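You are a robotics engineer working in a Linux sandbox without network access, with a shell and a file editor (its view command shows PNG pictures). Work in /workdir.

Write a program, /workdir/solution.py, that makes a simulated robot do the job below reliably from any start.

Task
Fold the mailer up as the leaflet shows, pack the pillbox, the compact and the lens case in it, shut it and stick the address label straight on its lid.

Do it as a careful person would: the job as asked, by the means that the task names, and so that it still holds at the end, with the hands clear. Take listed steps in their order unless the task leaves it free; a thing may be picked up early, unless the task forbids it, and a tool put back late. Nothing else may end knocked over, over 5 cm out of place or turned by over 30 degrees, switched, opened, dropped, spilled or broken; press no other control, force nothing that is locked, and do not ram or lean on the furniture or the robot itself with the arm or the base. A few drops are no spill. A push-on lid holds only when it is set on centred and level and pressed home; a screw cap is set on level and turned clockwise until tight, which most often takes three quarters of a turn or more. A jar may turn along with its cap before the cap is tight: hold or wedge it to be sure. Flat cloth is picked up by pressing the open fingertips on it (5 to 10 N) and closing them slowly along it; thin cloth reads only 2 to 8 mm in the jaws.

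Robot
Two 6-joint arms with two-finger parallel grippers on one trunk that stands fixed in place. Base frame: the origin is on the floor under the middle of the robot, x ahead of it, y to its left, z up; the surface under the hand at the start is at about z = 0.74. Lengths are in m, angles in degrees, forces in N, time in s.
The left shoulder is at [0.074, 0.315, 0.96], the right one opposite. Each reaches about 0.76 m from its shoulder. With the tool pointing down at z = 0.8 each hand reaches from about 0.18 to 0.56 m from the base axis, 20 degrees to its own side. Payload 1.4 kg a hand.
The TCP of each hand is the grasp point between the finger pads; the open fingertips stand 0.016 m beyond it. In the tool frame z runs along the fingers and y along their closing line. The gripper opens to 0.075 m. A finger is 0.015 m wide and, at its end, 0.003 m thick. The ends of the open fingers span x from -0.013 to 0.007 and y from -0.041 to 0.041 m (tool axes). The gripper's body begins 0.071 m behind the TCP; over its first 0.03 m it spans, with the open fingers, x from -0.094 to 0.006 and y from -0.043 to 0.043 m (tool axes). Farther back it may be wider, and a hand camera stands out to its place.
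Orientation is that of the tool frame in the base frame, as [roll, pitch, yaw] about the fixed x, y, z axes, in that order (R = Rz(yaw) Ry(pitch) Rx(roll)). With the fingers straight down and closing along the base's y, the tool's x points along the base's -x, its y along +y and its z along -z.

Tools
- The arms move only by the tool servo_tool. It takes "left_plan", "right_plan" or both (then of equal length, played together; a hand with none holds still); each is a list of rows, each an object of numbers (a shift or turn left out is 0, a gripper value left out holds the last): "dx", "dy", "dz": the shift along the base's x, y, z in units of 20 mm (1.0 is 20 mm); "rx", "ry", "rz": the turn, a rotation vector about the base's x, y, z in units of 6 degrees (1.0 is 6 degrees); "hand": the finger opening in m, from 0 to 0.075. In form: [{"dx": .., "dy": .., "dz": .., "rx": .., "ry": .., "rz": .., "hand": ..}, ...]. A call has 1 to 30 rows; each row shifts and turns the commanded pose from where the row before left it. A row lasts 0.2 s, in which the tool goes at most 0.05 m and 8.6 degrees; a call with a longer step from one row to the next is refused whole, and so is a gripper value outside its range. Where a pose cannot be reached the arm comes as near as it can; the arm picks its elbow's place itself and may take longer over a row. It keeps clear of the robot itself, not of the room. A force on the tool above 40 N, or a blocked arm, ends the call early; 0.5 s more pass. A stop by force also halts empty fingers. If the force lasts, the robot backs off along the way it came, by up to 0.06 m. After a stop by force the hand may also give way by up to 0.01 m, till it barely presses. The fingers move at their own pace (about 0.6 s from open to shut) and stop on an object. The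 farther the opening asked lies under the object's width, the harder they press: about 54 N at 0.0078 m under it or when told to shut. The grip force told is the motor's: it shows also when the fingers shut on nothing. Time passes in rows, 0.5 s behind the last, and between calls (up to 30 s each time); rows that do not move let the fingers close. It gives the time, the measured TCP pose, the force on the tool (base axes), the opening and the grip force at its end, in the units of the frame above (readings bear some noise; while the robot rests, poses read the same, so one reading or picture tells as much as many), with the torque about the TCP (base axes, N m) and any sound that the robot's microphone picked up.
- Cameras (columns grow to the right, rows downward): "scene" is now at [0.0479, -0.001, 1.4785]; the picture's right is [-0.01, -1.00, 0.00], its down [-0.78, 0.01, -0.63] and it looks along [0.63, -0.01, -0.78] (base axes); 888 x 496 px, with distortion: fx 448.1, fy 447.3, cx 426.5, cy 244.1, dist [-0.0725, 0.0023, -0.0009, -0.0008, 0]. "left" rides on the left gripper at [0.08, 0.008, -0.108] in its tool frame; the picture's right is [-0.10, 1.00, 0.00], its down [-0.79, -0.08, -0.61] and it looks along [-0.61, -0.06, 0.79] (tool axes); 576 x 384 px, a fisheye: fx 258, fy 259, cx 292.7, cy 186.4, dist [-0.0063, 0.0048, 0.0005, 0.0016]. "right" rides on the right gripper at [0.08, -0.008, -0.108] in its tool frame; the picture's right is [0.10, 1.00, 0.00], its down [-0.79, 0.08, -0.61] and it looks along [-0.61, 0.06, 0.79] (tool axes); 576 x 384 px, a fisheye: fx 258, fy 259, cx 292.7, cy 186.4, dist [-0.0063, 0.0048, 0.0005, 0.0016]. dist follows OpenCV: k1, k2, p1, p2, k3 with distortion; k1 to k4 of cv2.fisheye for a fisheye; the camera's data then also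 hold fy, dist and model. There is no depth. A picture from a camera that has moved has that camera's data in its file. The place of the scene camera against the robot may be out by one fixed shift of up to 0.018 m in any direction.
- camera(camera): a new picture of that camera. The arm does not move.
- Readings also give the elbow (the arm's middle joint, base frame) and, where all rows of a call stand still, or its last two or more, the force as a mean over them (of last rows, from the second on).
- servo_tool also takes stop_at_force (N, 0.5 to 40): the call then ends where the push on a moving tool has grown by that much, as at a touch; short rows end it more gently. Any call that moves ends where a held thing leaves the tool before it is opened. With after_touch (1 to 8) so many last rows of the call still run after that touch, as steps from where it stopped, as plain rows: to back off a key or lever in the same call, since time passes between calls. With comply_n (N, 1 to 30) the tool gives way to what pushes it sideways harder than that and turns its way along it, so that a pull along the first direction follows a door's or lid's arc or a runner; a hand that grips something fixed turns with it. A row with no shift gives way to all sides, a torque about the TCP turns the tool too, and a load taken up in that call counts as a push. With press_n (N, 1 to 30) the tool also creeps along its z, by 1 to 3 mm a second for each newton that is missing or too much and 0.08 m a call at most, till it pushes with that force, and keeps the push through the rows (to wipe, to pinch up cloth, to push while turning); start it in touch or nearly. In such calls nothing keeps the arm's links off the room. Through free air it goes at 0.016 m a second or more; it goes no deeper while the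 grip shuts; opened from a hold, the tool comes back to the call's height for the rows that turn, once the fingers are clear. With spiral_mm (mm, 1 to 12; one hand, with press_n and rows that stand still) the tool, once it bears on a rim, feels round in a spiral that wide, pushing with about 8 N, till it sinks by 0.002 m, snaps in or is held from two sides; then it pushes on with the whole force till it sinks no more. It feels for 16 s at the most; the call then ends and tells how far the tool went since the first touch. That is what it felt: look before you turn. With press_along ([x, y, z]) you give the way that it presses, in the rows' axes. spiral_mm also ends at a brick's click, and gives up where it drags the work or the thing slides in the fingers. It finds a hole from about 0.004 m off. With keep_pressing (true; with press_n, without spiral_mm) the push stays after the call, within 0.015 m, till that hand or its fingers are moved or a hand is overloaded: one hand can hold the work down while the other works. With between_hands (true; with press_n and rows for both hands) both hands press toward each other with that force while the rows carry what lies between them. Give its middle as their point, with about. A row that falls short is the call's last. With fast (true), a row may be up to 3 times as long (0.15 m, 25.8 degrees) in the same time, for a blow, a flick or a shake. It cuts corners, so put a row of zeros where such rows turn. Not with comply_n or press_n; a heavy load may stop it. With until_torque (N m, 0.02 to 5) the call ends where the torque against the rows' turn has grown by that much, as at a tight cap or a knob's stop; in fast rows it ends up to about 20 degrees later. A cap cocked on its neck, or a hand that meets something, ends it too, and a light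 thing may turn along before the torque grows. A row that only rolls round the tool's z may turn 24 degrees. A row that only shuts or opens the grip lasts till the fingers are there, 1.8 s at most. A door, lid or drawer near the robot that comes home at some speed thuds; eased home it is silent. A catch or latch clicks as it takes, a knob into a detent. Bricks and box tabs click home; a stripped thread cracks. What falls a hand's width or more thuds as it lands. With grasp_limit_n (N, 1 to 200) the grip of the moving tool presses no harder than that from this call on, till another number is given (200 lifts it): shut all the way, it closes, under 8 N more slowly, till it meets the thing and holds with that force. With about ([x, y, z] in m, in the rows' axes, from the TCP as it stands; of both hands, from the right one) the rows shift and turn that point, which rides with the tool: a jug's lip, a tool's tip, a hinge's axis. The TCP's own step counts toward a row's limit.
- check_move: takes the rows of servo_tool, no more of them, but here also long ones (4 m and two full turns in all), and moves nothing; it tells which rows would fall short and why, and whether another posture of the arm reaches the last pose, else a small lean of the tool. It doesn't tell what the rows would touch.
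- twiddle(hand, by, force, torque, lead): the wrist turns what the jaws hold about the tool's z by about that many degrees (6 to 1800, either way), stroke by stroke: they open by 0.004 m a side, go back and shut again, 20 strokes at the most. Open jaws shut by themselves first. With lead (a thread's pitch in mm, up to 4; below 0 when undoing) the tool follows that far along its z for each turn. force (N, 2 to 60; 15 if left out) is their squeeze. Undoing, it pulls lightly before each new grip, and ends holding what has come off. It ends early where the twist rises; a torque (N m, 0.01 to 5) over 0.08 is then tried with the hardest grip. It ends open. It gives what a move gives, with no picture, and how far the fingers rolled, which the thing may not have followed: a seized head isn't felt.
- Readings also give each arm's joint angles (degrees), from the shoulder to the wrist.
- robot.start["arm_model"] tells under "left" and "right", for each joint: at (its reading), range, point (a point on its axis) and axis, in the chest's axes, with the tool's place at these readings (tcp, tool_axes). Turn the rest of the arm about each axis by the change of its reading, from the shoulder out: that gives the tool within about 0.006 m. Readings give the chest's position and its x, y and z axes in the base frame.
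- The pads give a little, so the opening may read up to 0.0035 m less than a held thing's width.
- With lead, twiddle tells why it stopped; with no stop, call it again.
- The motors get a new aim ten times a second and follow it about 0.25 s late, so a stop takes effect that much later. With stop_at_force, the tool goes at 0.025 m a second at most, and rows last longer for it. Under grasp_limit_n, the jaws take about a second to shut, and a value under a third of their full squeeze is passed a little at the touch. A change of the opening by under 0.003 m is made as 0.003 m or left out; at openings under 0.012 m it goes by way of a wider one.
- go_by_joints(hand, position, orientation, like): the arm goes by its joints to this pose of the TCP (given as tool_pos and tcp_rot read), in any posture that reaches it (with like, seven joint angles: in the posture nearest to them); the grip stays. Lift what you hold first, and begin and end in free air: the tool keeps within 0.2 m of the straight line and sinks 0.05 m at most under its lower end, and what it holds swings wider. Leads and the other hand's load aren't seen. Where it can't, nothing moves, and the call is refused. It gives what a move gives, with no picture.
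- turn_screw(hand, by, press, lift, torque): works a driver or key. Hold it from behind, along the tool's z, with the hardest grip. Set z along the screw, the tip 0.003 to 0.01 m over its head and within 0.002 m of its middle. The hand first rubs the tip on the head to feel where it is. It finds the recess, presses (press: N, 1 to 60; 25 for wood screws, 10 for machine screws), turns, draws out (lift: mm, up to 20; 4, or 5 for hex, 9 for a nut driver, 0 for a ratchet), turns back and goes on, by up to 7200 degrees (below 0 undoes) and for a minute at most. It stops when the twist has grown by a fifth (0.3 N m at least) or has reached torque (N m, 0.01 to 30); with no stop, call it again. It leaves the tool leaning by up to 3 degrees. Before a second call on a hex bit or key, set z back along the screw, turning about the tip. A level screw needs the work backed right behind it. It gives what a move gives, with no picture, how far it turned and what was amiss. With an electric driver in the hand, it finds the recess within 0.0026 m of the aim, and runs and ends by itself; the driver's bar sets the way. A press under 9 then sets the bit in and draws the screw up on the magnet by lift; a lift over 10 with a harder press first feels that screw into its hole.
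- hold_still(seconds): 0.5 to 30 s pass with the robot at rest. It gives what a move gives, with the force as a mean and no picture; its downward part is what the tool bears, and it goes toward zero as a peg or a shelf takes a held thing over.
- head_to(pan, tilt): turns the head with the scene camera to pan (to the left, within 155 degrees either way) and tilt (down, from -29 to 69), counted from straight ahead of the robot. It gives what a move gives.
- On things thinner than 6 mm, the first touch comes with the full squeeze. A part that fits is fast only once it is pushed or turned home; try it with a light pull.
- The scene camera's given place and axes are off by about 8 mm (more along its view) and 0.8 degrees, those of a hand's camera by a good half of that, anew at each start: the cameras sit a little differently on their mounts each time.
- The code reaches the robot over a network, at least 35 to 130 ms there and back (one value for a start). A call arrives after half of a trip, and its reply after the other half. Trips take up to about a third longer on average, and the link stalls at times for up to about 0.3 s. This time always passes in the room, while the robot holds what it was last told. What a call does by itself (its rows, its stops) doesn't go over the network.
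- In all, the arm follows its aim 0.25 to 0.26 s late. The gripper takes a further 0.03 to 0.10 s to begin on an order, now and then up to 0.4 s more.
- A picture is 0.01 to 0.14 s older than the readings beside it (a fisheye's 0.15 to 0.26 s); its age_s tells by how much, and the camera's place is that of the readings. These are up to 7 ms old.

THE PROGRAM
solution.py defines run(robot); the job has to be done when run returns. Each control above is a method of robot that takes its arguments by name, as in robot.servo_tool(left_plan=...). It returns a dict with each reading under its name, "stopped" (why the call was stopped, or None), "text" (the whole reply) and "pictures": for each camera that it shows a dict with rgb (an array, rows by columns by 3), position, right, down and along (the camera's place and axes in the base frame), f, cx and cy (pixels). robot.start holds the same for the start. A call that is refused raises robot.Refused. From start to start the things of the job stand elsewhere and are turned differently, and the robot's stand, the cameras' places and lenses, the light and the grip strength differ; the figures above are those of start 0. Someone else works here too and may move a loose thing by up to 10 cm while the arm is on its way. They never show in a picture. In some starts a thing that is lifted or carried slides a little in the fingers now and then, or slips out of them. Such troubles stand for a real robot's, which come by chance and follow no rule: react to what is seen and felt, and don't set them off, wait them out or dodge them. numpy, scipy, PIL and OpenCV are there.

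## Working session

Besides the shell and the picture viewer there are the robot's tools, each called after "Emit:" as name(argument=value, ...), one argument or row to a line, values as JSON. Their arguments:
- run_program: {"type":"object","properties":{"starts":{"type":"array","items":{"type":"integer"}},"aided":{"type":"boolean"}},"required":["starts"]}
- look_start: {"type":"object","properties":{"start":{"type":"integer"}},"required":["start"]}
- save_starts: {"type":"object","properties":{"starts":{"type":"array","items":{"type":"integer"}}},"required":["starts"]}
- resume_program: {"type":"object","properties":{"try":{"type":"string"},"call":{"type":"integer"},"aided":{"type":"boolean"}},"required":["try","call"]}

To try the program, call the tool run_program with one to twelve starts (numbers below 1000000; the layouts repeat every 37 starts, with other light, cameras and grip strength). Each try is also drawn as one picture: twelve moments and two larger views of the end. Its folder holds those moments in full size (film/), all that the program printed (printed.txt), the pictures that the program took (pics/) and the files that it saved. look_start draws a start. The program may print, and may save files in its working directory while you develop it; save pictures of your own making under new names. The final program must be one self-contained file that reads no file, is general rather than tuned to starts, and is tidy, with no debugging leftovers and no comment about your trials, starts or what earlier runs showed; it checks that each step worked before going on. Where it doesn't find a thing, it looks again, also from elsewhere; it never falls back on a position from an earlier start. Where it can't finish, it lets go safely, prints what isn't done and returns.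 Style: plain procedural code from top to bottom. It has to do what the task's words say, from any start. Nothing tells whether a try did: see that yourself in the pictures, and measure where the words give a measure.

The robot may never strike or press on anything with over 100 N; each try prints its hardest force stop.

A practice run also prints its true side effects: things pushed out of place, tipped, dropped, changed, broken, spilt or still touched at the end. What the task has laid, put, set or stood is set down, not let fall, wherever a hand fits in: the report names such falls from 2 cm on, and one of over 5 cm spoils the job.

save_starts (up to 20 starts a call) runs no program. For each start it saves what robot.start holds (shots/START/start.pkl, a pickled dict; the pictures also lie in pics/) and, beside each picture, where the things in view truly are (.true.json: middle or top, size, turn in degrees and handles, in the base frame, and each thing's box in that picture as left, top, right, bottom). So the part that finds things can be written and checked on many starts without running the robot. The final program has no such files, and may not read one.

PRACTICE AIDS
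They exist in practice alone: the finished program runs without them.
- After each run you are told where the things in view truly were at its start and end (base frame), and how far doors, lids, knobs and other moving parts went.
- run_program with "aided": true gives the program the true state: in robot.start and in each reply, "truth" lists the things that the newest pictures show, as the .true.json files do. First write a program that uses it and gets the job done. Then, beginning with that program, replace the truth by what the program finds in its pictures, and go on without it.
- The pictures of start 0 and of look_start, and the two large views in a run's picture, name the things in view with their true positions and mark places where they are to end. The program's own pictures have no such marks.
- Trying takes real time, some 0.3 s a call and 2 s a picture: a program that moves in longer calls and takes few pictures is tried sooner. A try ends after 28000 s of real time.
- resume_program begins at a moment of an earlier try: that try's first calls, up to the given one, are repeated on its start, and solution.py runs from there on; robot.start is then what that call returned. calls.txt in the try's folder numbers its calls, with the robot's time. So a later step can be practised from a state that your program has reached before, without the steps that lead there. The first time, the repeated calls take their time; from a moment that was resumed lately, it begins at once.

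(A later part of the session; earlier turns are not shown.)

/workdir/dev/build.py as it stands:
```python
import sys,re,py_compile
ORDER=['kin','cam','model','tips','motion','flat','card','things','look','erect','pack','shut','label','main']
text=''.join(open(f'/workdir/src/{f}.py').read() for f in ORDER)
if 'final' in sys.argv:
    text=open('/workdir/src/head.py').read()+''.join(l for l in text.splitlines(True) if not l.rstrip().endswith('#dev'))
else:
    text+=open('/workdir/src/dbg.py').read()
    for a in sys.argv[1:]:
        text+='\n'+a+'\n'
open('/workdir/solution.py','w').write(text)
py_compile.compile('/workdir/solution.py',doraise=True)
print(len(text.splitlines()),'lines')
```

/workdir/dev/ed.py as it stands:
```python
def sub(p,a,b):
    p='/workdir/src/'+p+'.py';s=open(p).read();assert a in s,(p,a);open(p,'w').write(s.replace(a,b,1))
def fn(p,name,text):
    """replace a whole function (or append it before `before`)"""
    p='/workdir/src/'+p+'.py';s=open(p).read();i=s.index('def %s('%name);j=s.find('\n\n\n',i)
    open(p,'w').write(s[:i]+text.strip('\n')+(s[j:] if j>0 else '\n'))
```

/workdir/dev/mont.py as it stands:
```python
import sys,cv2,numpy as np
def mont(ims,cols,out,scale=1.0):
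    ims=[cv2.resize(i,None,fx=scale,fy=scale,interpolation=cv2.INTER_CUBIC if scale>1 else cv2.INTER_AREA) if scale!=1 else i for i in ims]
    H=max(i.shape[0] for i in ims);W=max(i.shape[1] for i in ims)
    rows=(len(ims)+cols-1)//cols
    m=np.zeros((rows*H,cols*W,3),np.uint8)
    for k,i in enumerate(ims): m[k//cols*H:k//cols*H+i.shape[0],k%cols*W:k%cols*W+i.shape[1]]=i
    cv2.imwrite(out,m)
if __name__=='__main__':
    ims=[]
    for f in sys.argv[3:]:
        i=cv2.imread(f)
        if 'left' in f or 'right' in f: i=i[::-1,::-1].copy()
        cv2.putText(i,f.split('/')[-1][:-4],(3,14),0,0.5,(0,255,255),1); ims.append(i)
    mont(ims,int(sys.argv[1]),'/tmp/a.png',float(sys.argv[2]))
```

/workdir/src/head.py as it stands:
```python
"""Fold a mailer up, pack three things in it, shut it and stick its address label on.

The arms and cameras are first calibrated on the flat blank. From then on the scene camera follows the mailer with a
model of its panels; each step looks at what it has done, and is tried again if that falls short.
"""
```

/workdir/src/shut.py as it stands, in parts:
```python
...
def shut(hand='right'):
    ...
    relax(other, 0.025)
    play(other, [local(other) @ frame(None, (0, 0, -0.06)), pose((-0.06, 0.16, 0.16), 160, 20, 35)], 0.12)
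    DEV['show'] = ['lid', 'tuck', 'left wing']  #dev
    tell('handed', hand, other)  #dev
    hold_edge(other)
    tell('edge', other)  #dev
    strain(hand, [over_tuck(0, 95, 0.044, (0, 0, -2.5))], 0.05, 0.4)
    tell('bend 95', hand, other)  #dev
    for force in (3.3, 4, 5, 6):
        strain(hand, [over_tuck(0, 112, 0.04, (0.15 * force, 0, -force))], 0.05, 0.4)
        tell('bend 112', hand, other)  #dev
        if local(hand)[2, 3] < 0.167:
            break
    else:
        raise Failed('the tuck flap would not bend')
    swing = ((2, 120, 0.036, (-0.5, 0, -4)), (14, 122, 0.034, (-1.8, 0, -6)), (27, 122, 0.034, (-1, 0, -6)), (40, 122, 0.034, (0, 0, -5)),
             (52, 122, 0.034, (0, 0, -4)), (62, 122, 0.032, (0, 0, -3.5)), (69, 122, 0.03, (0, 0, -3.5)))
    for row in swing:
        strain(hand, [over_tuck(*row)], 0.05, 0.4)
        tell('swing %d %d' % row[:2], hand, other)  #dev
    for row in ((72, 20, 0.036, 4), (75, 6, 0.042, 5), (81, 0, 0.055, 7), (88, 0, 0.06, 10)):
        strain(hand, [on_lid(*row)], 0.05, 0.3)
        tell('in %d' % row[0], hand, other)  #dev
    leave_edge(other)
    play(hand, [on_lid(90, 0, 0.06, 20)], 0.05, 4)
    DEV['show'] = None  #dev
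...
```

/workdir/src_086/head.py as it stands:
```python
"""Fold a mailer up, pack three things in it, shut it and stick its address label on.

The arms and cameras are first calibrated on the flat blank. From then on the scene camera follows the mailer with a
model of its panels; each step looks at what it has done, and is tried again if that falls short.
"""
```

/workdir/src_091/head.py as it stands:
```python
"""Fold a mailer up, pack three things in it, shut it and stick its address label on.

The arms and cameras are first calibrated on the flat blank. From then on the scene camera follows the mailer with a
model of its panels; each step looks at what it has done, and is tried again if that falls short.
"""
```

```bash
cd /workdir; for r in 093 094 095; do grep -h ">> .* \(bend\|swing\|in 7\|in 88\)\|look\|TROUBLE" runs/$r*/log.txt | sed -E 's/rot \[[^]]*\]//' | cut -c1-150; echo; done
```

```text
651/1059 look 0 q 0.45 err [-3.6  0.8] -2
673/1093 >> 4 bend 95 right at [ 30.5 -15.1 170.4] off [-10.3  -1.1  -2.8]  Fz 5.8 g 0.0565 0.2 [4.3, 93.2, 91.2]
675/1094 >> 5 bend 112 right at [ 34.4 -14.1 155.4] off [-9.5 -0.1 -6.6]  Fz 4.9 g 0.0502 0.6 [4.1, 112.1, 91.2]
677/1095 >> 6 swing 2 120 right at [ 34.7 -14.6 150.2] off [-3.4 -0.6 -7.5]  Fz 1.7 g 0.0337 2.2 [6.6, 124.8, 91.2]
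679/1096 >> 7 swing 14 122 right at [ 20.  -14.5 146.9] off [-1.4 -0.5 -2. ]  Fz 3.6 g 0.0337 2.5 [14.6, 119.4, 91.2]
681/1097 >> 8 swing 27 122 right at [ 13.4 -14.  144. ] off [8.  0.1 8.7]  Fz 5.6 g 0.0337 2.6 [19.2, 118.0, 91.2]
683/1099 >> 9 swing 40 122 right at [ -8.  -14.  128.3] off [-0.9  0.   8.6]  Fz 6.5 g 0.0337 2.8 [37.6, 111.4, 91.2]
685/1100 >> 10 swing 52 122 right at [-27.5 -14.5 103.7] off [-10.   -0.5  -1.6]  Fz 3.8 g 0.0334 0.9 [58.9, 102.5, 91.2]
687/1102 >> 11 swing 62 122 right at [-29.6 -12.6 101.7] off [-4.8  1.5  8.4]  Fz 8.1 g 0.0337 2.0 [60.4, 103.0, 91.2]
689/1104 >> 12 swing 69 122 right at [-34.9 -12.3  76.7] off [-5.7  1.8 -7.9]  Fz 16.0 g 0.0332 0.1 [79.0, 100.8, 91.2]
691/1105 >> 13 in 72 right at [-30.8 -14.   77.3] off [ 3.9  0.1 -7.8]  Fz 2.5 g 0.0365 1.0 [80.1, 98.0, 91.2]
693/1107 >> 14 in 75 right at [-31.  -16.7  76.7] off [ 8.2 -2.7 -8.7]  Fz 2.8 g 0.0425 0.4 [82.5, 96.3, 91.2]
697/1110 >> 16 in 88 right at [-40.9 -20.   64. ] off [10.  -5.9 -6.3]  Fz 11.2 g 0.0598 0.0 [91.5, 88.1, 91.2]
702/1120 look 17 q 0.65 0.65 err [-4.2  1.6] -1 lid=90() tuck=90()

654/1068 look 0 q 0.40 err [-0.9 -4. ] -3
679/1106 >> 4 bend 95 right at [ 36.9 -16.2 173.7] off [-3.9 -2.2  0.4]  Fz 5.5 g 0.056 0.4 [3.5, 89.2, 94.0]
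681/1107 >> 5 bend 112 right at [ 39.1 -16.2 160.9] off [-4.8 -2.2 -1.1]  Fz 7.2 g 0.0504 0.6 [2.0, 107.8, 94.0]
683/1108 >> 6 swing 2 120 right at [ 33.5 -15.9 151.7] off [-4.6 -1.9 -6. ]  Fz 3.2 g 0.0336 1.1 [5.5, 125.1, 94.0]
685/1109 >> 7 swing 14 122 right at [ 16.7 -15.2 147.1] off [-4.6 -1.2 -1.9]  Fz 5.6 g 0.0339 1.6 [14.0, 120.8, 94.0]
687/1111 >> 8 swing 27 122 right at [  8.6 -15.  139.5] off [ 3.2 -0.9  4.2]  Fz 6.0 g 0.0339 3.2 [20.7, 123.5, 94.0]
689/1112 >> 9 swing 40 122 right at [ -4.1 -15.1 125.8] off [ 3.  -1.1  6.1]  Fz 4.7 g 0.0339 2.0 [33.5, 126.6, 94.0]
691/1114 >> 10 swing 52 122 right at [-22.1 -14.4 104.6] off [-4.6 -0.3 -0.7]  Fz 3.9 g 0.0339 2.3 [54.2, 125.4, 94.0]
693/1116 >> 11 swing 62 122 right at [-29.7 -14.4  89.8] off [-4.9 -0.3 -3.5]  Fz 1.9 g 0.0339 3.1 [66.1, 124.5, 94.0]
695/1117 >> 12 swing 69 122 right at [-33.4 -14.3  77. ] off [-4.2 -0.2 -7.5]  Fz 7.2 g 0.0339 2.9 [74.7, 123.6, 94.0]
697/1119 >> 13 in 72 right at [-32.2 -12.9  82.4] off [ 2.5  1.1 -2.7]  Fz 3.9 g 0.0353 3.9 [72.8, 119.4, 94.0]
699/1122 >> 14 in 75 right at [-34.9 -13.9  81.5] off [ 4.2  0.2 -3.8]  Fz 3.2 g 0.0423 0.6 [76.1, 100.6, 94.0]
703/1124 >> 16 in 88 right at [-44.9 -16.8  63.3] off [ 6.  -2.7 -6.9]  Fz 7.4 g 0.0605 0.8 [91.2, 88.4, 94.0]
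708/1135 look 17 q 0.67 0.67 err [-2.  -3.6] -3 lid=89() tuck=90()

678/1166 look 0 q 0.34 err [ 1.6 -0.3] 0
703/1205 >> 4 bend 95 right at [ 33.6 -14.2 178.9] off [-7.2 -0.1  5.6]  Fz 7.2 g 0.0559 0.6 [5.1, 82.7, 95.5]
705/1206 >> 5 bend 112 right at [ 38.3 -14.3 163.4] off [-5.6 -0.2  1.4]  Fz 5.2 g 0.0501 0.5 [2.0, 109.0, 95.5]
707/1208 >> 6 swing 2 120 right at [ 32.9 -13.7 154.3] off [-5.2  0.3 -3.4]  Fz 4.8 g 0.0331 0.8 [6.1, 121.7, 95.5]
709/1209 >> 7 swing 14 122 right at [ 17.7 -13.8 147. ] off [-3.6  0.3 -1.9]  Fz 6.6 g 0.0335 2.6 [12.9, 121.8, 95.5]
711/1211 >> 8 swing 27 122 right at [  9.2 -13.5 137.7] off [3.7 0.6 2.4]  Fz 6.2 g 0.0335 2.2 [20.4, 126.1, 95.5]
713/1212 >> 9 swing 40 122 right at [ -1.3 -13.1 127.4] off [5.8 0.9 7.6]  Fz 5.5 g 0.0335 2.1 [30.3, 128.2, 95.5]
715/1214 >> 10 swing 52 122 right at [-15.  -13.1 111.3] off [2.6 1.  6. ]  Fz 3.8 g 0.0335 3.0 [44.8, 128.6, 95.5]
717/1216 >> 11 swing 62 122 right at [-26.9 -13.1  92.1] off [-2.1  0.9 -1.2]  Fz 2.0 g 0.0335 3.5 [61.7, 125.8, 95.4]
719/1218 >> 12 swing 69 122 right at [-31.2 -13.2  81.1] off [-2.   0.9 -3.4]  Fz 6.2 g 0.0337 3.2 [70.6, 124.5, 95.4]
721/1220 >> 13 in 72 right at [-32.7 -13.2  83.5] off [ 2.1  0.8 -1.6]  Fz 4.0 g 0.0357 3.6 [70.9, 117.0, 95.4]
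723/1222 >> 14 in 75 right at [-36.8 -16.7  78.9] off [ 2.4 -2.7 -6.4]  Fz 2.4 g 0.0424 0.9 [77.9, 99.6, 95.4]
727/1225 >> 16 in 88 right at [-46.4 -21.4  64.4] off [ 4.5 -7.3 -5.9]  Fz 11.9 g 0.0595 0.0 [91.2, 88.4, 95.4]
732/1237 look 17 q 0.47 0.46 err [-1.2  0.1] 0 lid=88() tuck=91()
```

```bash
cd /workdir; python3 - <<'E'
exec(open('/workdir/dev/ed.py').read())
sub('shut',"""(27, 122, 0.034, (-1, 0, -6)), (40, 122, 0.034, (0, 0, -5)),
             (52, 122, 0.034, (0, 0, -4)), (62, 122, 0.032, (0, 0, -3.5)), (69, 122, 0.03, (0, 0, -3.5)))
""","""(27, 122, 0.034, (-0.8, 0, -7)), (40, 123, 0.035, (0.7, 0, -6)),
             (52, 124, 0.035, (1.6, 0, -4.5)), (62, 124, 0.033, (1.4, 0, -3.7)), (69, 122, 0.03, (0.7, 0, -3.2)))
""")
E
python3 dev/build.py "DEV['stop']='sticking the label on'" "DEV['from']=[('091_start123',639),('091_start124',631)]"
```

```text
2235 lines
```

Emit:
resume_program(
  try="091_start123",
  call=639,
  aided=true,
)

```text
start 123: the program ran to its end; ended at 1127 s after 66 calls; force stops 0; side effects: none; picture: runs/096_start123/film.png
truly, at the start (base frame, m): mailer middle [0.417, -0.044, 0.741], turned -30.0 degrees; pillbox middle [0.483, 0.462, 0.759], turned 7.0 degrees; mailer inside top [0.419, -0.041, 0.743], turned -30.0 degrees; compact middle [0.493, 0.383, 0.758], turned 7.0 degrees; lens case middle [0.503, 0.304, 0.758], turned 7.0 degrees; address label middle [0.471, -0.375, 0.815], turned -93.0 degrees; mailer left front ear middle [0.279, -0.064, 0.741], turned to -0.0 degrees (shut 90.0, open 0.0); mailer left outer wall middle [0.313, 0.016, 0.741], turned to -0.0 degrees (shut 90.0, open 0.0); mailer left wall top middle [0.283, 0.033, 0.741], turned to -0.0 degrees (shut 90.0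, open 0.0); mailer left inner wall middle [0.254, 0.05, 0.741], turned to -0.0 degrees (shut 90.0, open 0.0); mailer front wall middle [0.374, -0.12, 0.741], turned to 0.0 degrees (shut 90.0, open 0.0); mailer left back ear middle [0.365, 0.086, 0.741], turned to 0.0 degrees (shut 90.0, open 0.0); mailer back wall middle [0.461, 0.032, 0.741], turned to -0.0 degrees (shut 90.0, open 0.0); mailer right front ear middle [0.469, -0.174, 0.741], turned to -0.0 degrees (shut 90.0, open 0.0); mailer right outer wall middle [0.521, -0.104, 0.741], turned to -0.0 degrees (shut 90.0, open 0.0); lost property board middle [0.494, 0.378, 0.745], turned 7.0 degrees
truly, at the end (base frame, m): address label middle [0.471, -0.375, 0.815], turned -93.0 degrees; label feeder middle [0.509, -0.377, 0.777], turned -93.0 degrees; lost property board middle [0.494, 0.378, 0.745], turned 7.0 degrees; mailer right wall top middle [0.431, -0.11, 0.805], turned to 86.1 degrees (shut 90.0, open 0.0); mailer right outer wall middle [0.431, -0.113, 0.773], turned to 89.6 degrees (shut 90.0, open 0.0); mailer right inner wall middle [0.431, -0.106, 0.774], turned to 93.2 degrees (shut 90.0, open 0.0); mailer left wall top middle [0.428, 0.06, 0.805], turned to 86.3 degrees (shut 90.0, open 0.0)
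truly, parts that move: mailer left front ear turns from 90 (shut) to 0 (open) degrees: -0 at the start, -0 to -0 on the way, -0 at the end; mailer left outer wall turns from 90 (shut) to 0 (open) degrees: -0 at the start, -0 to 90.4 on the way, 89.6 at the end; mailer left wall top turns from 90 (shut) to 0 (open) degrees: -0 at the start, -0 to 86.3 on the way, 86.3 at the end; mailer left inner wall turns from 90 (shut) to 0 (open) degrees: -0 at the start, -0 to 93.1 on the way, 93.1 at the end; mailer front wall turns from 90 (shut) to 0 (open) degrees: 0 at the start, 0 to 89.5 on the way, 89.3 at the end; mailer left back ear turns from 90 (shut) to 0 (open) degrees: 0 at the start, 0 to 0 on the way, 0 at the end; mailer back wall turns from 90 (shut) to 0 (open) degrees: -0 at the start, -0 to 91.2 on the way, 91.1 at the end; mailer right front ear turns from 90 (shut) to 0 (open) degrees: -0 at the start, -0 to -0 on the way, -0 at the end
```

Emit:
resume_program(
  try="091_start124",
  call=631,
  aided=true,
)

```text
start 124: the program ran to its end; ended at 1153 s after 65 calls; force stops 0; side effects: none; picture: runs/097_start124/film.png
truly, at the start (base frame, m): mailer middle [0.473, 0.079, 0.741], turned -87.0 degrees; pillbox middle [0.57, 0.447, 0.759], turned -88.0 degrees; mailer inside top [0.477, 0.079, 0.743], turned -87.0 degrees; compact middle [0.49, 0.444, 0.758], turned -88.0 degrees; lens case middle [0.41, 0.44, 0.758], turned -88.0 degrees; address label middle [0.503, -0.288, 0.815], turned -89.0 degrees; label feeder middle [0.541, -0.287, 0.777], turned -89.0 degrees; lost property board middle [0.485, 0.444, 0.745], turned -88.0 degrees; mailer right inner wall middle [0.483, -0.11, 0.741], turned to 0.0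 degrees (shut 90.0, open 0.0); mailer right wall top middle [0.482, -0.075, 0.741], turned to 0.0 degrees (shut 90.0, open 0.0); mailer right front ear middle [0.393, -0.035, 0.741], turned to -0.0 degrees (shut 90.0, open 0.0); mailer right outer wall middle [0.48, -0.041, 0.741], turned to -0.0 degrees (shut 90.0, open 0.0)
truly, at the end (base frame, m): address label middle [0.503, -0.288, 0.815], turned -89.0 degrees; lost property board middle [0.485, 0.444, 0.745], turned -88.0 degrees; label feeder middle [0.541, -0.287, 0.777], turned -89.0 degrees; mailer left wall top middle [0.435, 0.144, 0.805], turned to 87.2 degrees (shut 90.0, open 0.0); mailer left outer wall middle [0.435, 0.147, 0.773], turned to 89.6 degrees (shut 90.0, open 0.0); mailer left inner wall middle [0.436, 0.14, 0.774], turned to 92.1 degrees (shut 90.0, open 0.0); mailer lid middle [0.44, 0.059, 0.802], turned to 91.4 degrees (shut 90.0, open 0.0); mailer front wall middle [0.383, 0.056, 0.773], turned to 89.4 degrees (shut 90.0, open 0.0)
truly, parts that move: mailer right inner wall turns from 90 (shut) to 0 (open) degrees: 0 at the start, -0.2 to 124.6 on the way, 93.5 at the end; mailer right wall top turns from 90 (shut) to 0 (open) degrees: 0 at the start, -0.1 to 88.5 on the way, 85.8 at the end; mailer right front ear turns from 90 (shut) to 0 (open) degrees: -0 at the start, -29.4 to 172 on the way, 89.5 at the end; mailer right outer wall turns from 90 (shut) to 0 (open) degrees: -0 at the start, -2.7 to 90.5 on the way, 89.6 at the end; mailer left inner wall turns from 90 (shut) to 0 (open) degrees: 0 at the start, -0.3 to 135.8 on the way, 92.1 at the end; mailer left front ear turns from 90 (shut) to 0 (open) degrees: -0 at the start, -29.4 to 170.8 on the way, 89.5 at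 the end; mailer left wall top turns from 90 (shut) to 0 (open) degrees: 0 at the start, -0.5 to 88.3 on the way, 87.2 at the end; mailer left outer wall turns from 90 (shut) to 0 (open) degrees: -0 at the start, -2.8 to 90.5 on the way, 89.6 at the end
```

```bash
cd /workdir; for r in 096 097; do grep -h ">> .* \(bend\|swing\|in 7\|in 88\)\|look\|TROUBLE" runs/$r*/log.txt | sed -E 's/rot \[[^]]*\]//' | cut -c1-150; echo; done
```

```text
652/1060 look 0 q 0.43 err [-3.6  0.9] -2
674/1093 >> 4 bend 95 right at [ 35.6 -16.3 171.5] off [-5.2 -2.2 -1.8]  Fz 3.9 g 0.0565 0.7 [3.6, 94.6, 91.2]
676/1094 >> 5 bend 112 right at [ 38.  -15.4 159.1] off [-6.  -1.3 -2.9]  Fz 6.3 g 0.0502 0.8 [1.9, 111.3, 91.2]
678/1096 >> 6 swing 2 120 right at [ 35.7 -16.  152.7] off [-2.4 -2.  -5. ]  Fz 3.6 g 0.0334 1.0 [5.9, 122.7, 91.2]
680/1097 >> 7 swing 14 122 right at [ 17.9 -15.9 149. ] off [-3.4 -1.9  0.1]  Fz 4.6 g 0.0337 2.6 [15.3, 115.1, 91.2]
682/1098 >> 8 swing 27 122 right at [  7.4 -15.8 140.5] off [ 2.  -1.7  5.2]  Fz 6.2 g 0.0339 2.6 [23.9, 115.5, 91.2]
684/1100 >> 9 swing 40 123 right at [ -8.1 -15.3 124.3] off [-1.6 -1.2  5.7]  Fz 6.2 g 0.0339 3.1 [39.2, 115.5, 91.2]
686/1101 >> 10 swing 52 124 right at [-19.5 -14.9 106.2] off [-3.2 -0.8  2. ]  Fz 3.9 g 0.0339 3.0 [54.1, 116.3, 91.2]
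688/1103 >> 11 swing 62 124 right at [-26.8 -14.8  89.4] off [-3.3 -0.8 -3. ]  Fz 1.7 g 0.0339 4.0 [66.9, 115.1, 91.2]
690/1104 >> 12 swing 69 122 right at [-31.9 -13.8  76.7] off [-2.8  0.3 -7.8]  Fz 6.8 g 0.0339 3.4 [76.6, 111.5, 91.2]
692/1107 >> 13 in 72 right at [-32.3 -12.7  82.2] off [ 2.4  1.4 -2.9]  Fz 2.2 g 0.0352 3.1 [75.7, 100.6, 91.2]
694/1109 >> 14 in 75 right at [-32.1 -14.1  80.6] off [ 7.1 -0.1 -4.8]  Fz 1.5 g 0.0414 0.6 [78.8, 98.8, 91.2]
698/1111 >> 16 in 88 right at [-44.8 -18.4  64.6] off [ 6.1 -4.4 -5.7]  Fz 10.2 g 0.0603 0.0 [91.3, 88.3, 91.2]
703/1122 look 17 q 0.66 0.51 err [-3.8  1.7] -1 lid=90() tuck=90()

640/1079 look 0 q 0.36 err [ 1.4 -0.8] 0
665/1117 >> 4 bend 95 right at [ 31.1 -16.6 174.3] off [-9.6 -2.5  1. ]  Fz 6.3 g 0.0562 0.5 [4.3, 88.4, 95.7]
667/1119 >> 5 bend 112 right at [ 33.4 -15.3 146.3] off [-10.5  -1.2 -15.7]  Fz 3.6 g 0.0503 0.7 [5.4, 121.4, 95.7]
669/1120 >> 6 swing 2 120 right at [ 35.6 -15.9 142.8] off [ -2.4  -1.8 -14.9]  Fz 1.5 g 0.0337 2.1 [4.9, 135.4, 95.7]
671/1121 >> 7 swing 14 122 right at [ 21.4 -15.7 140.5] off [ 0.  -1.6 -8.4]  Fz 2.3 g 0.0338 2.8 [12.4, 131.4, 95.7]
673/1123 >> 8 swing 27 122 right at [ 17.1 -16.  138.3] off [11.6 -1.9  3. ]  Fz 4.1 g 0.0339 3.3 [15.5, 131.0, 95.7]
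675/1124 >> 9 swing 40 123 right at [  5.5 -15.4 131.9] off [12.  -1.3 13.3]  Fz 3.9 g 0.0338 2.7 [25.1, 129.1, 95.7]
677/1126 >> 10 swing 52 124 right at [ -8.  -14.9 118.2] off [ 8.3 -0.9 14.1]  Fz 4.0 g 0.0337 2.5 [38.4, 129.7, 95.7]
679/1128 >> 11 swing 62 124 right at [-20.6 -14.9  97.9] off [ 2.9 -0.8  5.5]  Fz 1.3 g 0.0338 2.7 [55.6, 129.7, 95.6]
681/1130 >> 12 swing 69 122 right at [-30.6 -14.4  76.2] off [-1.4 -0.4 -8.4]  Fz 6.3 g 0.0339 3.3 [73.5, 125.3, 95.6]
683/1132 >> 13 in 72 right at [-40.8 -12.6  74.1] off [ -6.1   1.5 -11. ]  Fz 2.9 g 0.0347 0.5 [80.4, 98.0, 95.6]
685/1134 >> 14 in 75 right at [-43.6 -13.4  75. ] off [ -4.4   0.6 -10.4]  Fz 2.0 g 0.0408 0.4 [82.4, 96.5, 95.6]
689/1136 >> 16 in 88 right at [-52.4 -16.5  63.6] off [-1.5 -2.4 -6.7]  Fz 12.1 g 0.06 0.0 [91.3, 88.3, 95.6]
694/1147 look 17 q 0.50 0.49 err [-2.1 -0.7] 0 lid=89(91) tuck=91()
```

```bash
cd /workdir; python3 - <<'E'
exec(open('/workdir/dev/ed.py').read())
sub('shut',"for force in (3.3, 4, 5, 6):","for force in (2.5, 3.5, 4.5, 6):")
E
python3 dev/build.py; cat dev/ends.py
```

```text
2231 lines
# python3 dev/ends.py RUNPREFIX : last scene picture of each try, cropped round the mailer
import sys,glob,cv2,os
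sys.path.append('/workdir/dev')
from mont import mont
ims=[]
for p in sys.argv[1:]:
  for d in sorted(glob.glob('/workdir/runs/%s*'%p)):
    f=sorted(glob.glob(d+'/pics/*scene.png'),key=lambda f:int(os.path.basename(f).split('_')[0]))[-1]
    i=cv2.imread(f)[200:380,340:580].copy()
    i=cv2.resize(i,None,fx=2,fy=2,interpolation=cv2.INTER_CUBIC)
    cv2.putText(i,os.path.basename(d),(3,16),0,0.6,(0,255,255),1);ims.append(i)
mont(ims,min(4,len(ims)),'/tmp/a.png',1.0)
```

Emit:
run_program(
  starts=[137,138,139,140,141,142,144,145,146,147,131,135],
  aided=true,
)

```text
start 137: the program ran to its end; ended at 1373 s after 844 calls; force stops 0; side effects: none; picture: runs/098_start137/film.png
truly, at the start (base frame, m): mailer middle [0.43, 0.071, 0.741], turned -126.0 degrees; pillbox middle [0.371, 0.472, 0.759], turned 72.0 degrees; mailer inside top [0.433, 0.068, 0.743], turned -126.0 degrees; compact middle [0.447, 0.447, 0.758], turned 72.0 degrees; lens case middle [0.524, 0.423, 0.758], turned 72.0 degrees; address label middle [0.488, -0.301, 0.815], turned -100.0 degrees; mailer right inner wall middle [0.319, -0.083, 0.741], turned to 0.0 degrees (shut 90.0, open 0.0); mailer right wall top middle [0.339, -0.055, 0.741], turned to 0.0 degrees (shut 90.0, open 0.0); mailer right front ear middle [0.295, 0.032, 0.741], turned to -0.0 degrees (shut 90.0, open 0.0); mailer right outer wall middle [0.36, -0.027, 0.741], turned to -0.0 degrees (shut 90.0, open 0.0); mailer left front ear middle [0.424, 0.21, 0.741], turned to -0.0 degrees (shut 90.0, open 0.0); lost property board middle [0.452, 0.446, 0.745], turned 72.0 degrees; mailer right back ear middle [0.436, -0.069, 0.741], turned to 0.0 degrees (shut 90.0, open 0.0); mailer front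 wall middle [0.359, 0.122, 0.741], turned to 0.0 degrees (shut 90.0, open 0.0); mailer left wall top middle [0.52, 0.196, 0.741], turned to 0.0 degrees (shut 90.0, open 0.0); mailer left inner wall middle [0.54, 0.224, 0.741], turned to 0.0 degrees (shut 90.0, open 0.0)
truly, at the end (base frame, m): address label middle [0.435, 0.046, 0.804], turned -93.0 degrees; lost property board middle [0.452, 0.446, 0.745], turned 72.0 degrees; label feeder middle [0.525, -0.307, 0.777], turned -100.0 degrees; mailer left wall top middle [0.434, 0.143, 0.805], turned to 87.4 degrees (shut 90.0, open 0.0); mailer left outer wall middle [0.434, 0.146, 0.773], turned to 89.6 degrees (shut 90.0, open 0.0); mailer left inner wall middle [0.434, 0.139, 0.774], turned to 91.9 degrees (shut 90.0, open 0.0); mailer lid middle [0.432, 0.058, 0.802], turned to 91.5 degrees (shut 90.0, open 0.0); mailer front wall middle [0.375, 0.059, 0.773], turned to 89.4 degrees (shut 90.0, open 0.0); mailer tuck flap middle [0.378, 0.059, 0.772], turned to 88.1 degrees (shut 90.0, open 0.0)
truly, parts that move: mailer right inner wall turns from 90 (shut) to 0 (open) degrees: 0 at the start, 0 to 129.8 on the way, 96.1 at the end; mailer right wall top turns from 90 (shut) to 0 (open) degrees: 0 at the start, -0.2 to 84.7 on the way, 83.2 at the end; mailer right front ear turns from 90 (shut) to 0 (open) degrees: -0 at the start, -76.5 to 165.4 on the way, 89.5 at the end; mailer right outer wall turns from 90 (shut) to 0 (open) degrees: -0 at the start, -1.1 to 90.4 on the way, 89.6 at the end; mailer left front ear turns from 90 (shut) to 0 (open) degrees: -0 at the start, -76.5 to 166.6 on the way, 89.5 at the end; mailer right back ear turns from 90 (shut) to 0 (open) degrees: 0 at the start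, -0.1 to 162.2 on the way, 89.5 at the end; mailer front wall turns from 90 (shut) to 0 (open) degrees: 0 at the start, -37.8 to 160.6 on the way, 89.4 at the end; mailer left wall top turns from 90 (shut) to 0 (open) degrees: 0 at the start, -0.1 to 88.5 on the way, 87.4 at the end
The mailer is packed, shut and labelled.

start 138: the program ran to its end; ended at 1303 s after 817 calls; force stops 0; side effects: none; picture: runs/098_start138/film.png
truly, at the start (base frame, m): mailer middle [0.439, 0.108, 0.741], turned -76.0 degrees; pillbox middle [0.543, 0.363, 0.759], turned 81.0 degrees; mailer inside top [0.443, 0.109, 0.743], turned -76.0 degrees; compact middle [0.622, 0.35, 0.758], turned 81.0 degrees; lens case middle [0.701, 0.337, 0.758], turned 81.0 degrees; address label middle [0.558, -0.338, 0.815], turned -119.0 degrees; mailer right front ear middle [0.381, -0.019, 0.741], turned to -0.0 degrees (shut 90.0, open 0.0); mailer front wall middle [0.354, 0.088, 0.741], turned to -0.0 degrees (shut 90.0, open 0.0); mailer right outer wall middle [0.467, -0.008, 0.741], turned to -0.0 degrees (shut 90.0, open 0.0); mailer right wall top middle [0.475, -0.042, 0.741], turned to 0.0 degrees (shut 90.0, open 0.0); mailer left front ear middle [0.329, 0.195, 0.741], turned to -0.0 degrees (shut 90.0, open 0.0); mailer right inner wall middle [0.484, -0.075, 0.741], turned to 0.0 degrees (shut 90.0, open 0.0); mailer left outer wall middle [0.411, 0.225, 0.741], turned to -0.0 degrees (shut 90.0, open 0.0); mailer right back ear middle [0.549, 0.022, 0.741], turned to 0.0 degrees (shut 90.0, open 0.0); mailer back wall middle [0.525, 0.129, 0.741], turned to -0.0 degrees (shut 90.0, open 0.0); mailer left wall top middle [0.402, 0.259, 0.741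], turned to 0.0 degrees (shut 90.0, open 0.0)
truly, at the end (base frame, m): address label middle [0.426, -0.004, 0.805], turned -92.0 degrees; label feeder middle [0.591, -0.357, 0.777], turned -119.0 degrees; mailer right wall top middle [0.426, -0.066, 0.805], turned to 86.4 degrees (shut 90.0, open 0.0); mailer left wall top middle [0.434, 0.104, 0.805], turned to 87.6 degrees (shut 90.0, open 0.0); mailer right outer wall middle [0.425, -0.069, 0.773], turned to 89.6 degrees (shut 90.0, open 0.0); mailer left outer wall middle [0.434, 0.107, 0.773], turned to 89.6 degrees (shut 90.0, open 0.0); mailer right inner wall middle [0.426, -0.062, 0.774], turned to 93.0 degrees (shut 90.0, open 0.0); mailer right lid wing middle [0.427, -0.057, 0.78], turned to 91.2 degrees (shut 90.0, open 0.0); mailer left inner wall middle [0.434, 0.1, 0.774], turned to 91.7 degrees (shut 90.0, open 0.0)
truly, parts that move: mailer right front ear turns from 90 (shut) to 0 (open) degrees: -0 at the start, -77 to 166.8 on the way, 89.5 at the end; mailer front wall turns from 90 (shut) to 0 (open) degrees: -0 at the start, -45.1 to 160.7 on the way, 89.4 at the end; mailer right outer wall turns from 90 (shut) to 0 (open) degrees: -0 at the start, -2.5 to 90.4 on the way, 89.6 at the end; mailer right wall top turns from 90 (shut) to 0 (open) degrees: 0 at the start, -0.1 to 88.9 on the way, 86.4 at the end; mailer left front ear turns from 90 (shut) to 0 (open) degrees: -0 at the start, -77 to 164.9 on the way, 89.5 at the end; mailer right inner wall turns from 90 (shut) to 0 (open) degrees: 0 at the start, 0 to 136.3 on the way, 93 at the end; mailer left outer wall turns from 90 (shut) to 0 (open) degrees: -0 at the start, -2.3 to 90.5 on the way, 89.6 at the end; mailer right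 back ear turns from 90 (shut) to 0 (open) degrees: 0 at the start, -1.5 to 162.7 on the way, 89.5 at the end
The mailer is packed, shut and labelled.

start 139: the program ran to its end; ended at 1382 s after 815 calls; force stops 0; side effects: none; picture: runs/098_start139/film.png
truly, at the start (base frame, m): mailer middle [0.361, 0.04, 0.741], turned -131.0 degrees; pillbox middle [0.457, 0.363, 0.759], turned -103.0 degrees; mailer inside top [0.364, 0.038, 0.743], turned -131.0 degrees; compact middle [0.379, 0.381, 0.758], turned -103.0 degrees; lens case middle [0.301, 0.399, 0.758], turned -103.0 degrees; address label middle [0.357, -0.364, 0.815], turned -61.0 degrees; lost property board middle [0.374, 0.382, 0.745], turned -103.0 degrees; mailer right outer wall middle [0.282, -0.05, 0.741], turned to -0.0 degrees (shut 90.0, open 0.0); mailer right front ear middle [0.223, 0.015, 0.741], turned to -0.0 degrees (shut 90.0, open 0.0); mailer right wall top middle [0.259, -0.076, 0.741], turned to 0.0 degrees (shut 90.0, open 0.0); mailer right inner wall middle [0.237, -0.102, 0.741], turned to 0.0 degrees (shut 90.0, open 0.0); mailer front wall middle [0.295, 0.098, 0.741], turned to 0.0 degrees (shut 90.0, open 0.0); mailer right back ear middle [0.354, -0.099, 0.741], turned to 0.0 degrees (shut 90.0, open 0.0); mailer back wall middle [0.427, -0.018, 0.741], turned to -0.0 degrees (shut 90.0, open 0.0); mailer left front ear middle [0.368, 0.18, 0.741], turned to -0.0 degrees (shut 90.0, open 0.0); mailer right lid wing middle [0.427, -0.15, 0.741], turned to 0.0 degrees (shut 90.0, open 0.0)
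truly, at the end (base frame, m): mailer middle [0.421, -0.095, 0.741], turned -91.0 degrees; address label middle [0.427, -0.112, 0.804], turned -92.0 degrees; label feeder middle [0.39, -0.345, 0.777], turned -61.0 degrees; lost property board middle [0.374, 0.382, 0.745], turned -103.0 degrees; mailer right wall top middle [0.42, -0.18, 0.805], turned to 85.7 degrees (shut 90.0, open 0.0); mailer right outer wall middle [0.42, -0.184, 0.773], turned to 89.6 degrees (shut 90.0, open 0.0); mailer right lid wing middle [0.421, -0.173, 0.779], turned to 89.1 degrees (shut 90.0, open 0.0); mailer right inner wall middle [0.42, -0.177, 0.774], turned to 93.7 degrees (shut 90.0, open 0.0); mailer lid middle [0.422, -0.095, 0.802], turned to 91.5 degrees (shut 90.0, open 0.0); mailer front wall middle [0.364, -0.094, 0.773], turned to 89.4 degrees (shut 90.0, open 0.0); mailer tuck flap middle [0.367, -0.094, 0.772], turned to 88.1 degrees (shut 90.0, open 0.0); mailer back wall middle [0.477, -0.096, 0.773], turned to 90.9 degrees (shut 90.0, open 0.0)
truly, parts that move: mailer right outer wall turns from 90 (shut) to 0 (open) degrees: -0 at the start, -2.2 to 90.4 on the way, 89.6 at the end; mailer right front ear turns from 90 (shut) to 0 (open) degrees: -0 at the start, -76.6 to 164.5 on the way, 89.5 at the end; mailer right wall top turns from 90 (shut) to 0 (open) degrees: 0 at the start, -0.5 to 88.2 on the way, 85.7 at the end; mailer right inner wall turns from 90 (shut) to 0 (open) degrees: 0 at the start, -0.2 to 137.8 on the way, 93.7 at the end; mailer front wall turns from 90 (shut) to 0 (open) degrees: 0 at the start, -41 to 160.6 on the way, 89.4 at the end; mailer right back ear turns from 90 (shut) to 0 (open) degrees: 0 at the start, 0 to 161.1 on the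 way, 89.5 at the end; mailer back wall turns from 90 (shut) to 0 (open) degrees: -0 at the start, -0.1 to 114.8 on the way, 90.9 at the end; mailer left front ear turns from 90 (shut) to 0 (open) degrees: -0 at the start, -76.6 to 164.8 on the way, 89.7 at the end
The mailer is packed, shut and labelled.

start 140: the program ran to its end; ended at 1306 s after 808 calls; force stops 0; side effects: none; picture: runs/098_start140/film.png
truly, at the start (base frame, m): mailer middle [0.418, -0.019, 0.741], turned -89.0 degrees; pillbox middle [0.605, 0.322, 0.759], turned -154.0 degrees; mailer inside top [0.422, -0.019, 0.743], turned -89.0 degrees; compact middle [0.57, 0.394, 0.758], turned -154.0 degrees; lens case middle [0.535, 0.467, 0.758], turned -154.0 degrees; address label middle [0.401, -0.332, 0.815], turned -109.0 degrees; label feeder middle [0.437, -0.344, 0.777], turned -109.0 degrees; mailer right inner wall middle [0.421, -0.208, 0.741], turned to 0.0 degrees (shut 90.0, open 0.0); mailer right wall top middle [0.42, -0.174, 0.741], turned to 0.0 degrees (shut 90.0, open 0.0); mailer right front ear middle [0.333, -0.13, 0.741], turned to -0.0 degrees (shut 90.0, open 0.0); mailer right outer wall middle [0.42, -0.139, 0.741], turned to -0.0 degrees (shut 90.0, open 0.0); lost property board middle [0.568, 0.399, 0.745], turned -154.0 degrees; mailer right back ear middle [0.506, -0.128, 0.741], turned to 0.0 degrees (shut 90.0, open 0.0)
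truly, at the end (base frame, m): mailer middle [0.436, 0.032, 0.741], turned -93.0 degrees; pillbox middle [0.471, 0.023, 0.752], turned 84.0 degrees; mailer inside top [0.44, 0.032, 0.743], turned -93.0 degrees; compact middle [0.428, 0.07, 0.751], turned -144.0 degrees; lens case middle [0.418, 0.002, 0.751], turned 91.0 degrees; address label middle [0.401, -0.332, 0.815], turned -109.0 degrees; label feeder middle [0.437, -0.344, 0.777], turned -109.0 degrees; mailer left lid wing middle [0.438, 0.107, 0.817], turned to 94.8 degrees (shut 90.0, open 0.0); mailer left wall top middle [0.44, 0.118, 0.805], turned to 86.2 degrees (shut 90.0, open 0.0); mailer tuck flap middle [0.385, 0.035, 0.889], turned to -16.4 degrees (shut 90.0, open 0.0); lost property board middle [0.568, 0.399, 0.745], turned -154.0 degrees; mailer left outer wall middle [0.44, 0.121, 0.773], turned to 89.6 degrees (shut 90.0, open 0.0); mailer left inner wall middle [0.44, 0.114, 0.774], turned to 93.2 degrees (shut 90.0, open 0.0); mailer right wall top middle [0.432, -0.053, 0.805], turned to 87.2 degrees (shut 90.0, open 0.0); mailer right lid wing middle [0.431, -0.043, 0.817], turned to 92.5 degrees (shut 90.0, open 0.0)
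truly, parts that move: mailer right inner wall turns from 90 (shut) to 0 (open) degrees: 0 at the start, -0.1 to 124.4 on the way, 92.1 at the end; mailer right wall top turns from 90 (shut) to 0 (open) degrees: 0 at the start, -0.1 to 89.8 on the way, 87.2 at the end; mailer right front ear turns from 90 (shut) to 0 (open) degrees: -0 at the start, -27.9 to 168.9 on the way, 89.5 at the end; mailer right outer wall turns from 90 (shut) to 0 (open) degrees: -0 at the start, -1.9 to 90.4 on the way, 89.6 at the end; mailer right back ear turns from 90 (shut) to 0 (open) degrees: 0 at the start, 0 to 163.1 on the way, 89.5 at the end; mailer left inner wall turns from 90 (shut) to 0 (open) degrees: 0 at the start, 0 to 139.3 on the way, 93.2 at the end; mailer left wall top turns from 90 (shut) to 0 (open) degrees: 0 at the start, -0.4 to 87.3 on the way, 86.2 at the end; mailer left front ear turns from 90 (shut) to 0 (open) degrees: -0 at the start, -27.9 to 161.7 on the way, 89.5 at the end
Stopped at shutting the lid: a place is out of the left hand's reach.
Not done: shutting the lid, sticking the label on.

start 141: the program ran to its end; ended at 1469 s after 944 calls; force stops 0; side effects: none; picture: runs/098_start141/film.png
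truly, at the start (base frame, m): mailer middle [0.437, 0.011, 0.741], turned -103.0 degrees; pillbox middle [0.65, 0.249, 0.759], turned -167.0 degrees; mailer inside top [0.441, 0.01, 0.743], turned -103.0 degrees; compact middle [0.632, 0.327, 0.758], turned -167.0 degrees; lens case middle [0.613, 0.405, 0.758], turned -167.0 degrees; address label middle [0.429, -0.353, 0.815], turned -90.0 degrees; mailer right front ear middle [0.328, -0.077, 0.741], turned to -0.0 degrees (shut 90.0, open 0.0); mailer right outer wall middle [0.411, -0.106, 0.741], turned to -0.0 degrees (shut 90.0, open 0.0); mailer right wall top middle [0.403, -0.14, 0.741], turned to 0.0 degrees (shut 90.0, open 0.0); mailer right inner wall middle [0.396, -0.173, 0.741], turned to 0.0 degrees (shut 90.0, open 0.0); mailer front wall middle [0.352, 0.03, 0.741], turned to 0.0 degrees (shut 90.0, open 0.0); mailer left front ear middle [0.377, 0.137, 0.741], turned to -0.0 degrees (shut 90.0, open 0.0); mailer right back ear middle [0.498, -0.115, 0.741], turned to 0.0 degrees (shut 90.0, open 0.0); mailer left inner wall middle [0.479, 0.196, 0.741], turned to 0.0 degrees (shut 90.0, open 0.0); mailer left wall top middle [0.471, 0.162, 0.741], turned to 0.0 degrees (shut 90.0, open 0.0); mailer back wall middle [0.523, -0.008, 0.741], turned to -0.0 degrees (shut 90.0, open 0.0)
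truly, at the end (base frame, m): address label middle [0.433, -0.035, 0.804], turned -91.0 degrees; label feeder middle [0.467, -0.353, 0.777], turned -90.0 degrees; mailer right wall top middle [0.429, -0.105, 0.805], turned to 81.6 degrees (shut 90.0, open 0.0); mailer right outer wall middle [0.429, -0.108, 0.773], turned to 89.6 degrees (shut 90.0, open 0.0); mailer right inner wall middle [0.429, -0.101, 0.775], turned to 97.7 degrees (shut 90.0, open 0.0); mailer left wall top middle [0.433, 0.066, 0.805], turned to 86.8 degrees (shut 90.0, open 0.0); mailer left outer wall middle [0.433, 0.069, 0.773], turned to 89.6 degrees (shut 90.0, open 0.0)
truly, parts that move: mailer right front ear turns from 90 (shut) to 0 (open) degrees: -0 at the start, -73.7 to 166.4 on the way, 89.5 at the end; mailer right outer wall turns from 90 (shut) to 0 (open) degrees: -0 at the start, -2.2 to 90.4 on the way, 89.6 at the end; mailer right wall top turns from 90 (shut) to 0 (open) degrees: 0 at the start, -0.1 to 83.2 on the way, 81.6 at the end; mailer right inner wall turns from 90 (shut) to 0 (open) degrees: 0 at the start, 0 to 129.3 on the way, 97.7 at the end; mailer front wall turns from 90 (shut) to 0 (open) degrees: 0 at the start, -41.1 to 159.8 on the way, 89.4 at the end; mailer left front ear turns from 90 (shut) to 0 (open) degrees: -0 at the start, -73.7 to 171.6 on the way, 89.6 at the end; mailer right back ear turns from 90 (shut) to 0 (open) degrees: 0 at the start, -0.1 to 163.4 on the way, 89.5 at the end; mailer left inner wall turns from 90 (shut) to 0 (open) degrees: 0 at the start, 0 to 131.8 on the way, 92.6 at the end
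The mailer is packed, shut and labelled.

start 142: the program ran to its end; ended at 1273 s after 792 calls; force stops 0; side effects: none; picture: runs/098_start142/film.png
truly, at the start (base frame, m): mailer middle [0.465, 0.058, 0.741], turned -97.0 degrees; pillbox middle [0.518, 0.384, 0.759], turned -143.0 degrees; mailer inside top [0.469, 0.057, 0.743], turned -97.0 degrees; compact middle [0.469, 0.448, 0.758], turned -143.0 degrees; lens case middle [0.421, 0.512, 0.758], turned -143.0 degrees; address label middle [0.428, -0.319, 0.815], turned -108.0 degrees; label feeder middle [0.464, -0.33, 0.777], turned -108.0 degrees; mailer right inner wall middle [0.441, -0.13, 0.741], turned to 0.0 degrees (shut 90.0, open 0.0); lost property board middle [0.466, 0.452, 0.745], turned -143.0 degrees; mailer right wall top middle [0.445, -0.096, 0.741], turned to 0.0 degrees (shut 90.0, open 0.0); mailer right front ear middle [0.365, -0.041, 0.741], turned to -0.0 degrees (shut 90.0, open 0.0); mailer right outer wall middle [0.45, -0.062, 0.741], turned to -0.0 degrees (shut 90.0, open 0.0); mailer right back ear middle [0.537, -0.062, 0.741], turned to 0.0 degrees (shut 90.0, open 0.0)
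truly, at the end (base frame, m): lens case middle [0.405, 0.015, 0.751], turned 91.0 degrees; address label middle [0.428, -0.319, 0.815], turned -108.0 degrees; label feeder middle [0.464, -0.33, 0.777], turned -108.0 degrees; lost property board middle [0.466, 0.452, 0.745], turned -143.0 degrees; mailer left wall top middle [0.421, 0.13, 0.805], turned to 87.4 degrees (shut 90.0, open 0.0); mailer left outer wall middle [0.421, 0.134, 0.773], turned to 89.6 degrees (shut 90.0, open 0.0); mailer left inner wall middle [0.421, 0.127, 0.774], turned to 92.0 degrees (shut 90.0, open 0.0); mailer tuck flap middle [0.366, 0.046, 0.791], turned to 97.3 degrees (shut 90.0, open 0.0); mailer lid middle [0.42, 0.045, 0.812], turned to 81.1 degrees (shut 90.0, open 0.0)
truly, parts that move: mailer right inner wall turns from 90 (shut) to 0 (open) degrees: 0 at the start, -0.2 to 132.7 on the way, 94.6 at the end; mailer right wall top turns from 90 (shut) to 0 (open) degrees: 0 at the start, -0.1 to 87.1 on the way, 84.7 at the end; mailer right front ear turns from 90 (shut) to 0 (open) degrees: -0 at the start, -76.6 to 167.3 on the way, 89.5 at the end; mailer right outer wall turns from 90 (shut) to 0 (open) degrees: -0 at the start, -2.9 to 90.4 on the way, 89.6 at the end; mailer right back ear turns from 90 (shut) to 0 (open) degrees: 0 at the start, -0.1 to 164.2 on the way, 89.5 at the end; mailer left front ear turns from 90 (shut) to 0 (open) degrees: -0 at the start, -76.6 to 164.4 on the way, 89.5 at the end; mailer left inner wall turns from 90 (shut) to 0 (open) degrees: 0 at the start, 0 to 134.3 on the way, 92 at the end; mailer left wall top turns from 90 (shut) to 0 (open) degrees: 0 at the start, -0.1 to 88.5 on the way, 87.4 at the end
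Stopped at shutting the lid: a place is out of the left hand's reach.
Not done: shutting the lid, sticking the label on.

start 144: the program ran to its end; ended at 1378 s after 797 calls; force stops 2, the hardest at 40 N; side effects: none; picture: runs/098_start144/film.png
truly, at the start (base frame, m): mailer middle [0.439, 0.04, 0.741], turned -73.0 degrees; pillbox middle [0.448, 0.436, 0.759], turned 113.0 degrees; mailer inside top [0.443, 0.042, 0.743], turned -73.0 degrees; compact middle [0.521, 0.467, 0.758], turned 113.0 degrees; lens case middle [0.595, 0.498, 0.758], turned 113.0 degrees; address label middle [0.438, -0.31, 0.815], turned -128.0 degrees; label feeder middle [0.468, -0.334, 0.777], turned -128.0 degrees; mailer right front ear middle [0.388, -0.09, 0.741], turned to -0.0 degrees (shut 90.0, open 0.0); mailer right inner wall middle [0.493, -0.141, 0.741], turned to 0.0 degrees (shut 90.0, open 0.0); lost property board middle [0.526, 0.469, 0.745], turned 113.0 degrees; mailer right wall top middle [0.484, -0.108, 0.741], turned to 0.0 degrees (shut 90.0, open 0.0); mailer right outer wall middle [0.474, -0.074, 0.741], turned to -0.0 degrees (shut 90.0, open 0.0)
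truly, at the end (base frame, m): address label middle [0.424, 0.041, 0.805], turned -92.0 degrees; label feeder middle [0.469, -0.334, 0.777], turned -128.0 degrees; mailer left wall top middle [0.422, 0.141, 0.805], turned to 86.8 degrees (shut 90.0, open 0.0); lost property board middle [0.526, 0.469, 0.745], turned 113.0 degrees; mailer left outer wall middle [0.422, 0.144, 0.773], turned to 89.6 degrees (shut 90.0, open 0.0); mailer left inner wall middle [0.422, 0.137, 0.774], turned to 92.5 degrees (shut 90.0, open 0.0); mailer lid middle [0.421, 0.056, 0.803], turned to 90.4 degrees (shut 90.0, open 0.0); mailer tuck flap middle [0.367, 0.057, 0.774], turned to 89.2 degrees (shut 90.0, open 0.0); mailer front wall middle [0.364, 0.057, 0.773], turned to 89.4 degrees (shut 90.0, open 0.0)
truly, parts that move: mailer right front ear turns from 90 (shut) to 0 (open) degrees: -0 at the start, -77.1 to 166.2 on the way, 89.5 at the end; mailer right inner wall turns from 90 (shut) to 0 (open) degrees: 0 at the start, -0.2 to 131.7 on the way, 93.8 at the end; mailer right wall top turns from 90 (shut) to 0 (open) degrees: 0 at the start, -0.1 to 88.3 on the way, 85.6 at the end; mailer right outer wall turns from 90 (shut) to 0 (open) degrees: -0 at the start, -2 to 90.4 on the way, 89.6 at the end; mailer left inner wall turns from 90 (shut) to 0 (open) degrees: 0 at the start, -0.1 to 131.7 on the way, 92.5 at the end; mailer left wall top turns from 90 (shut) to 0 (open) degrees: 0 at the start, -0.2 to 87.9 on the way, 86.8 at the end; mailer left outer wall turns from 90 (shut) to 0 (open) degrees: -0 at the start, -2 to 90.4 on the way, 89.6 at the end; mailer left front ear turns from 90 (shut) to 0 (open) degrees: -0 at the start, -77.1 to 165.9 on the way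, 89.5 at the end
The mailer is packed, shut and labelled.

start 145: the program ran to its end; ended at 1329 s after 813 calls; force stops 1, the hardest at 40 N; side effects: lp lenses was dropped, not set down; lens case was let fall 6 cm into its place; picture: runs/098_start145/film.png
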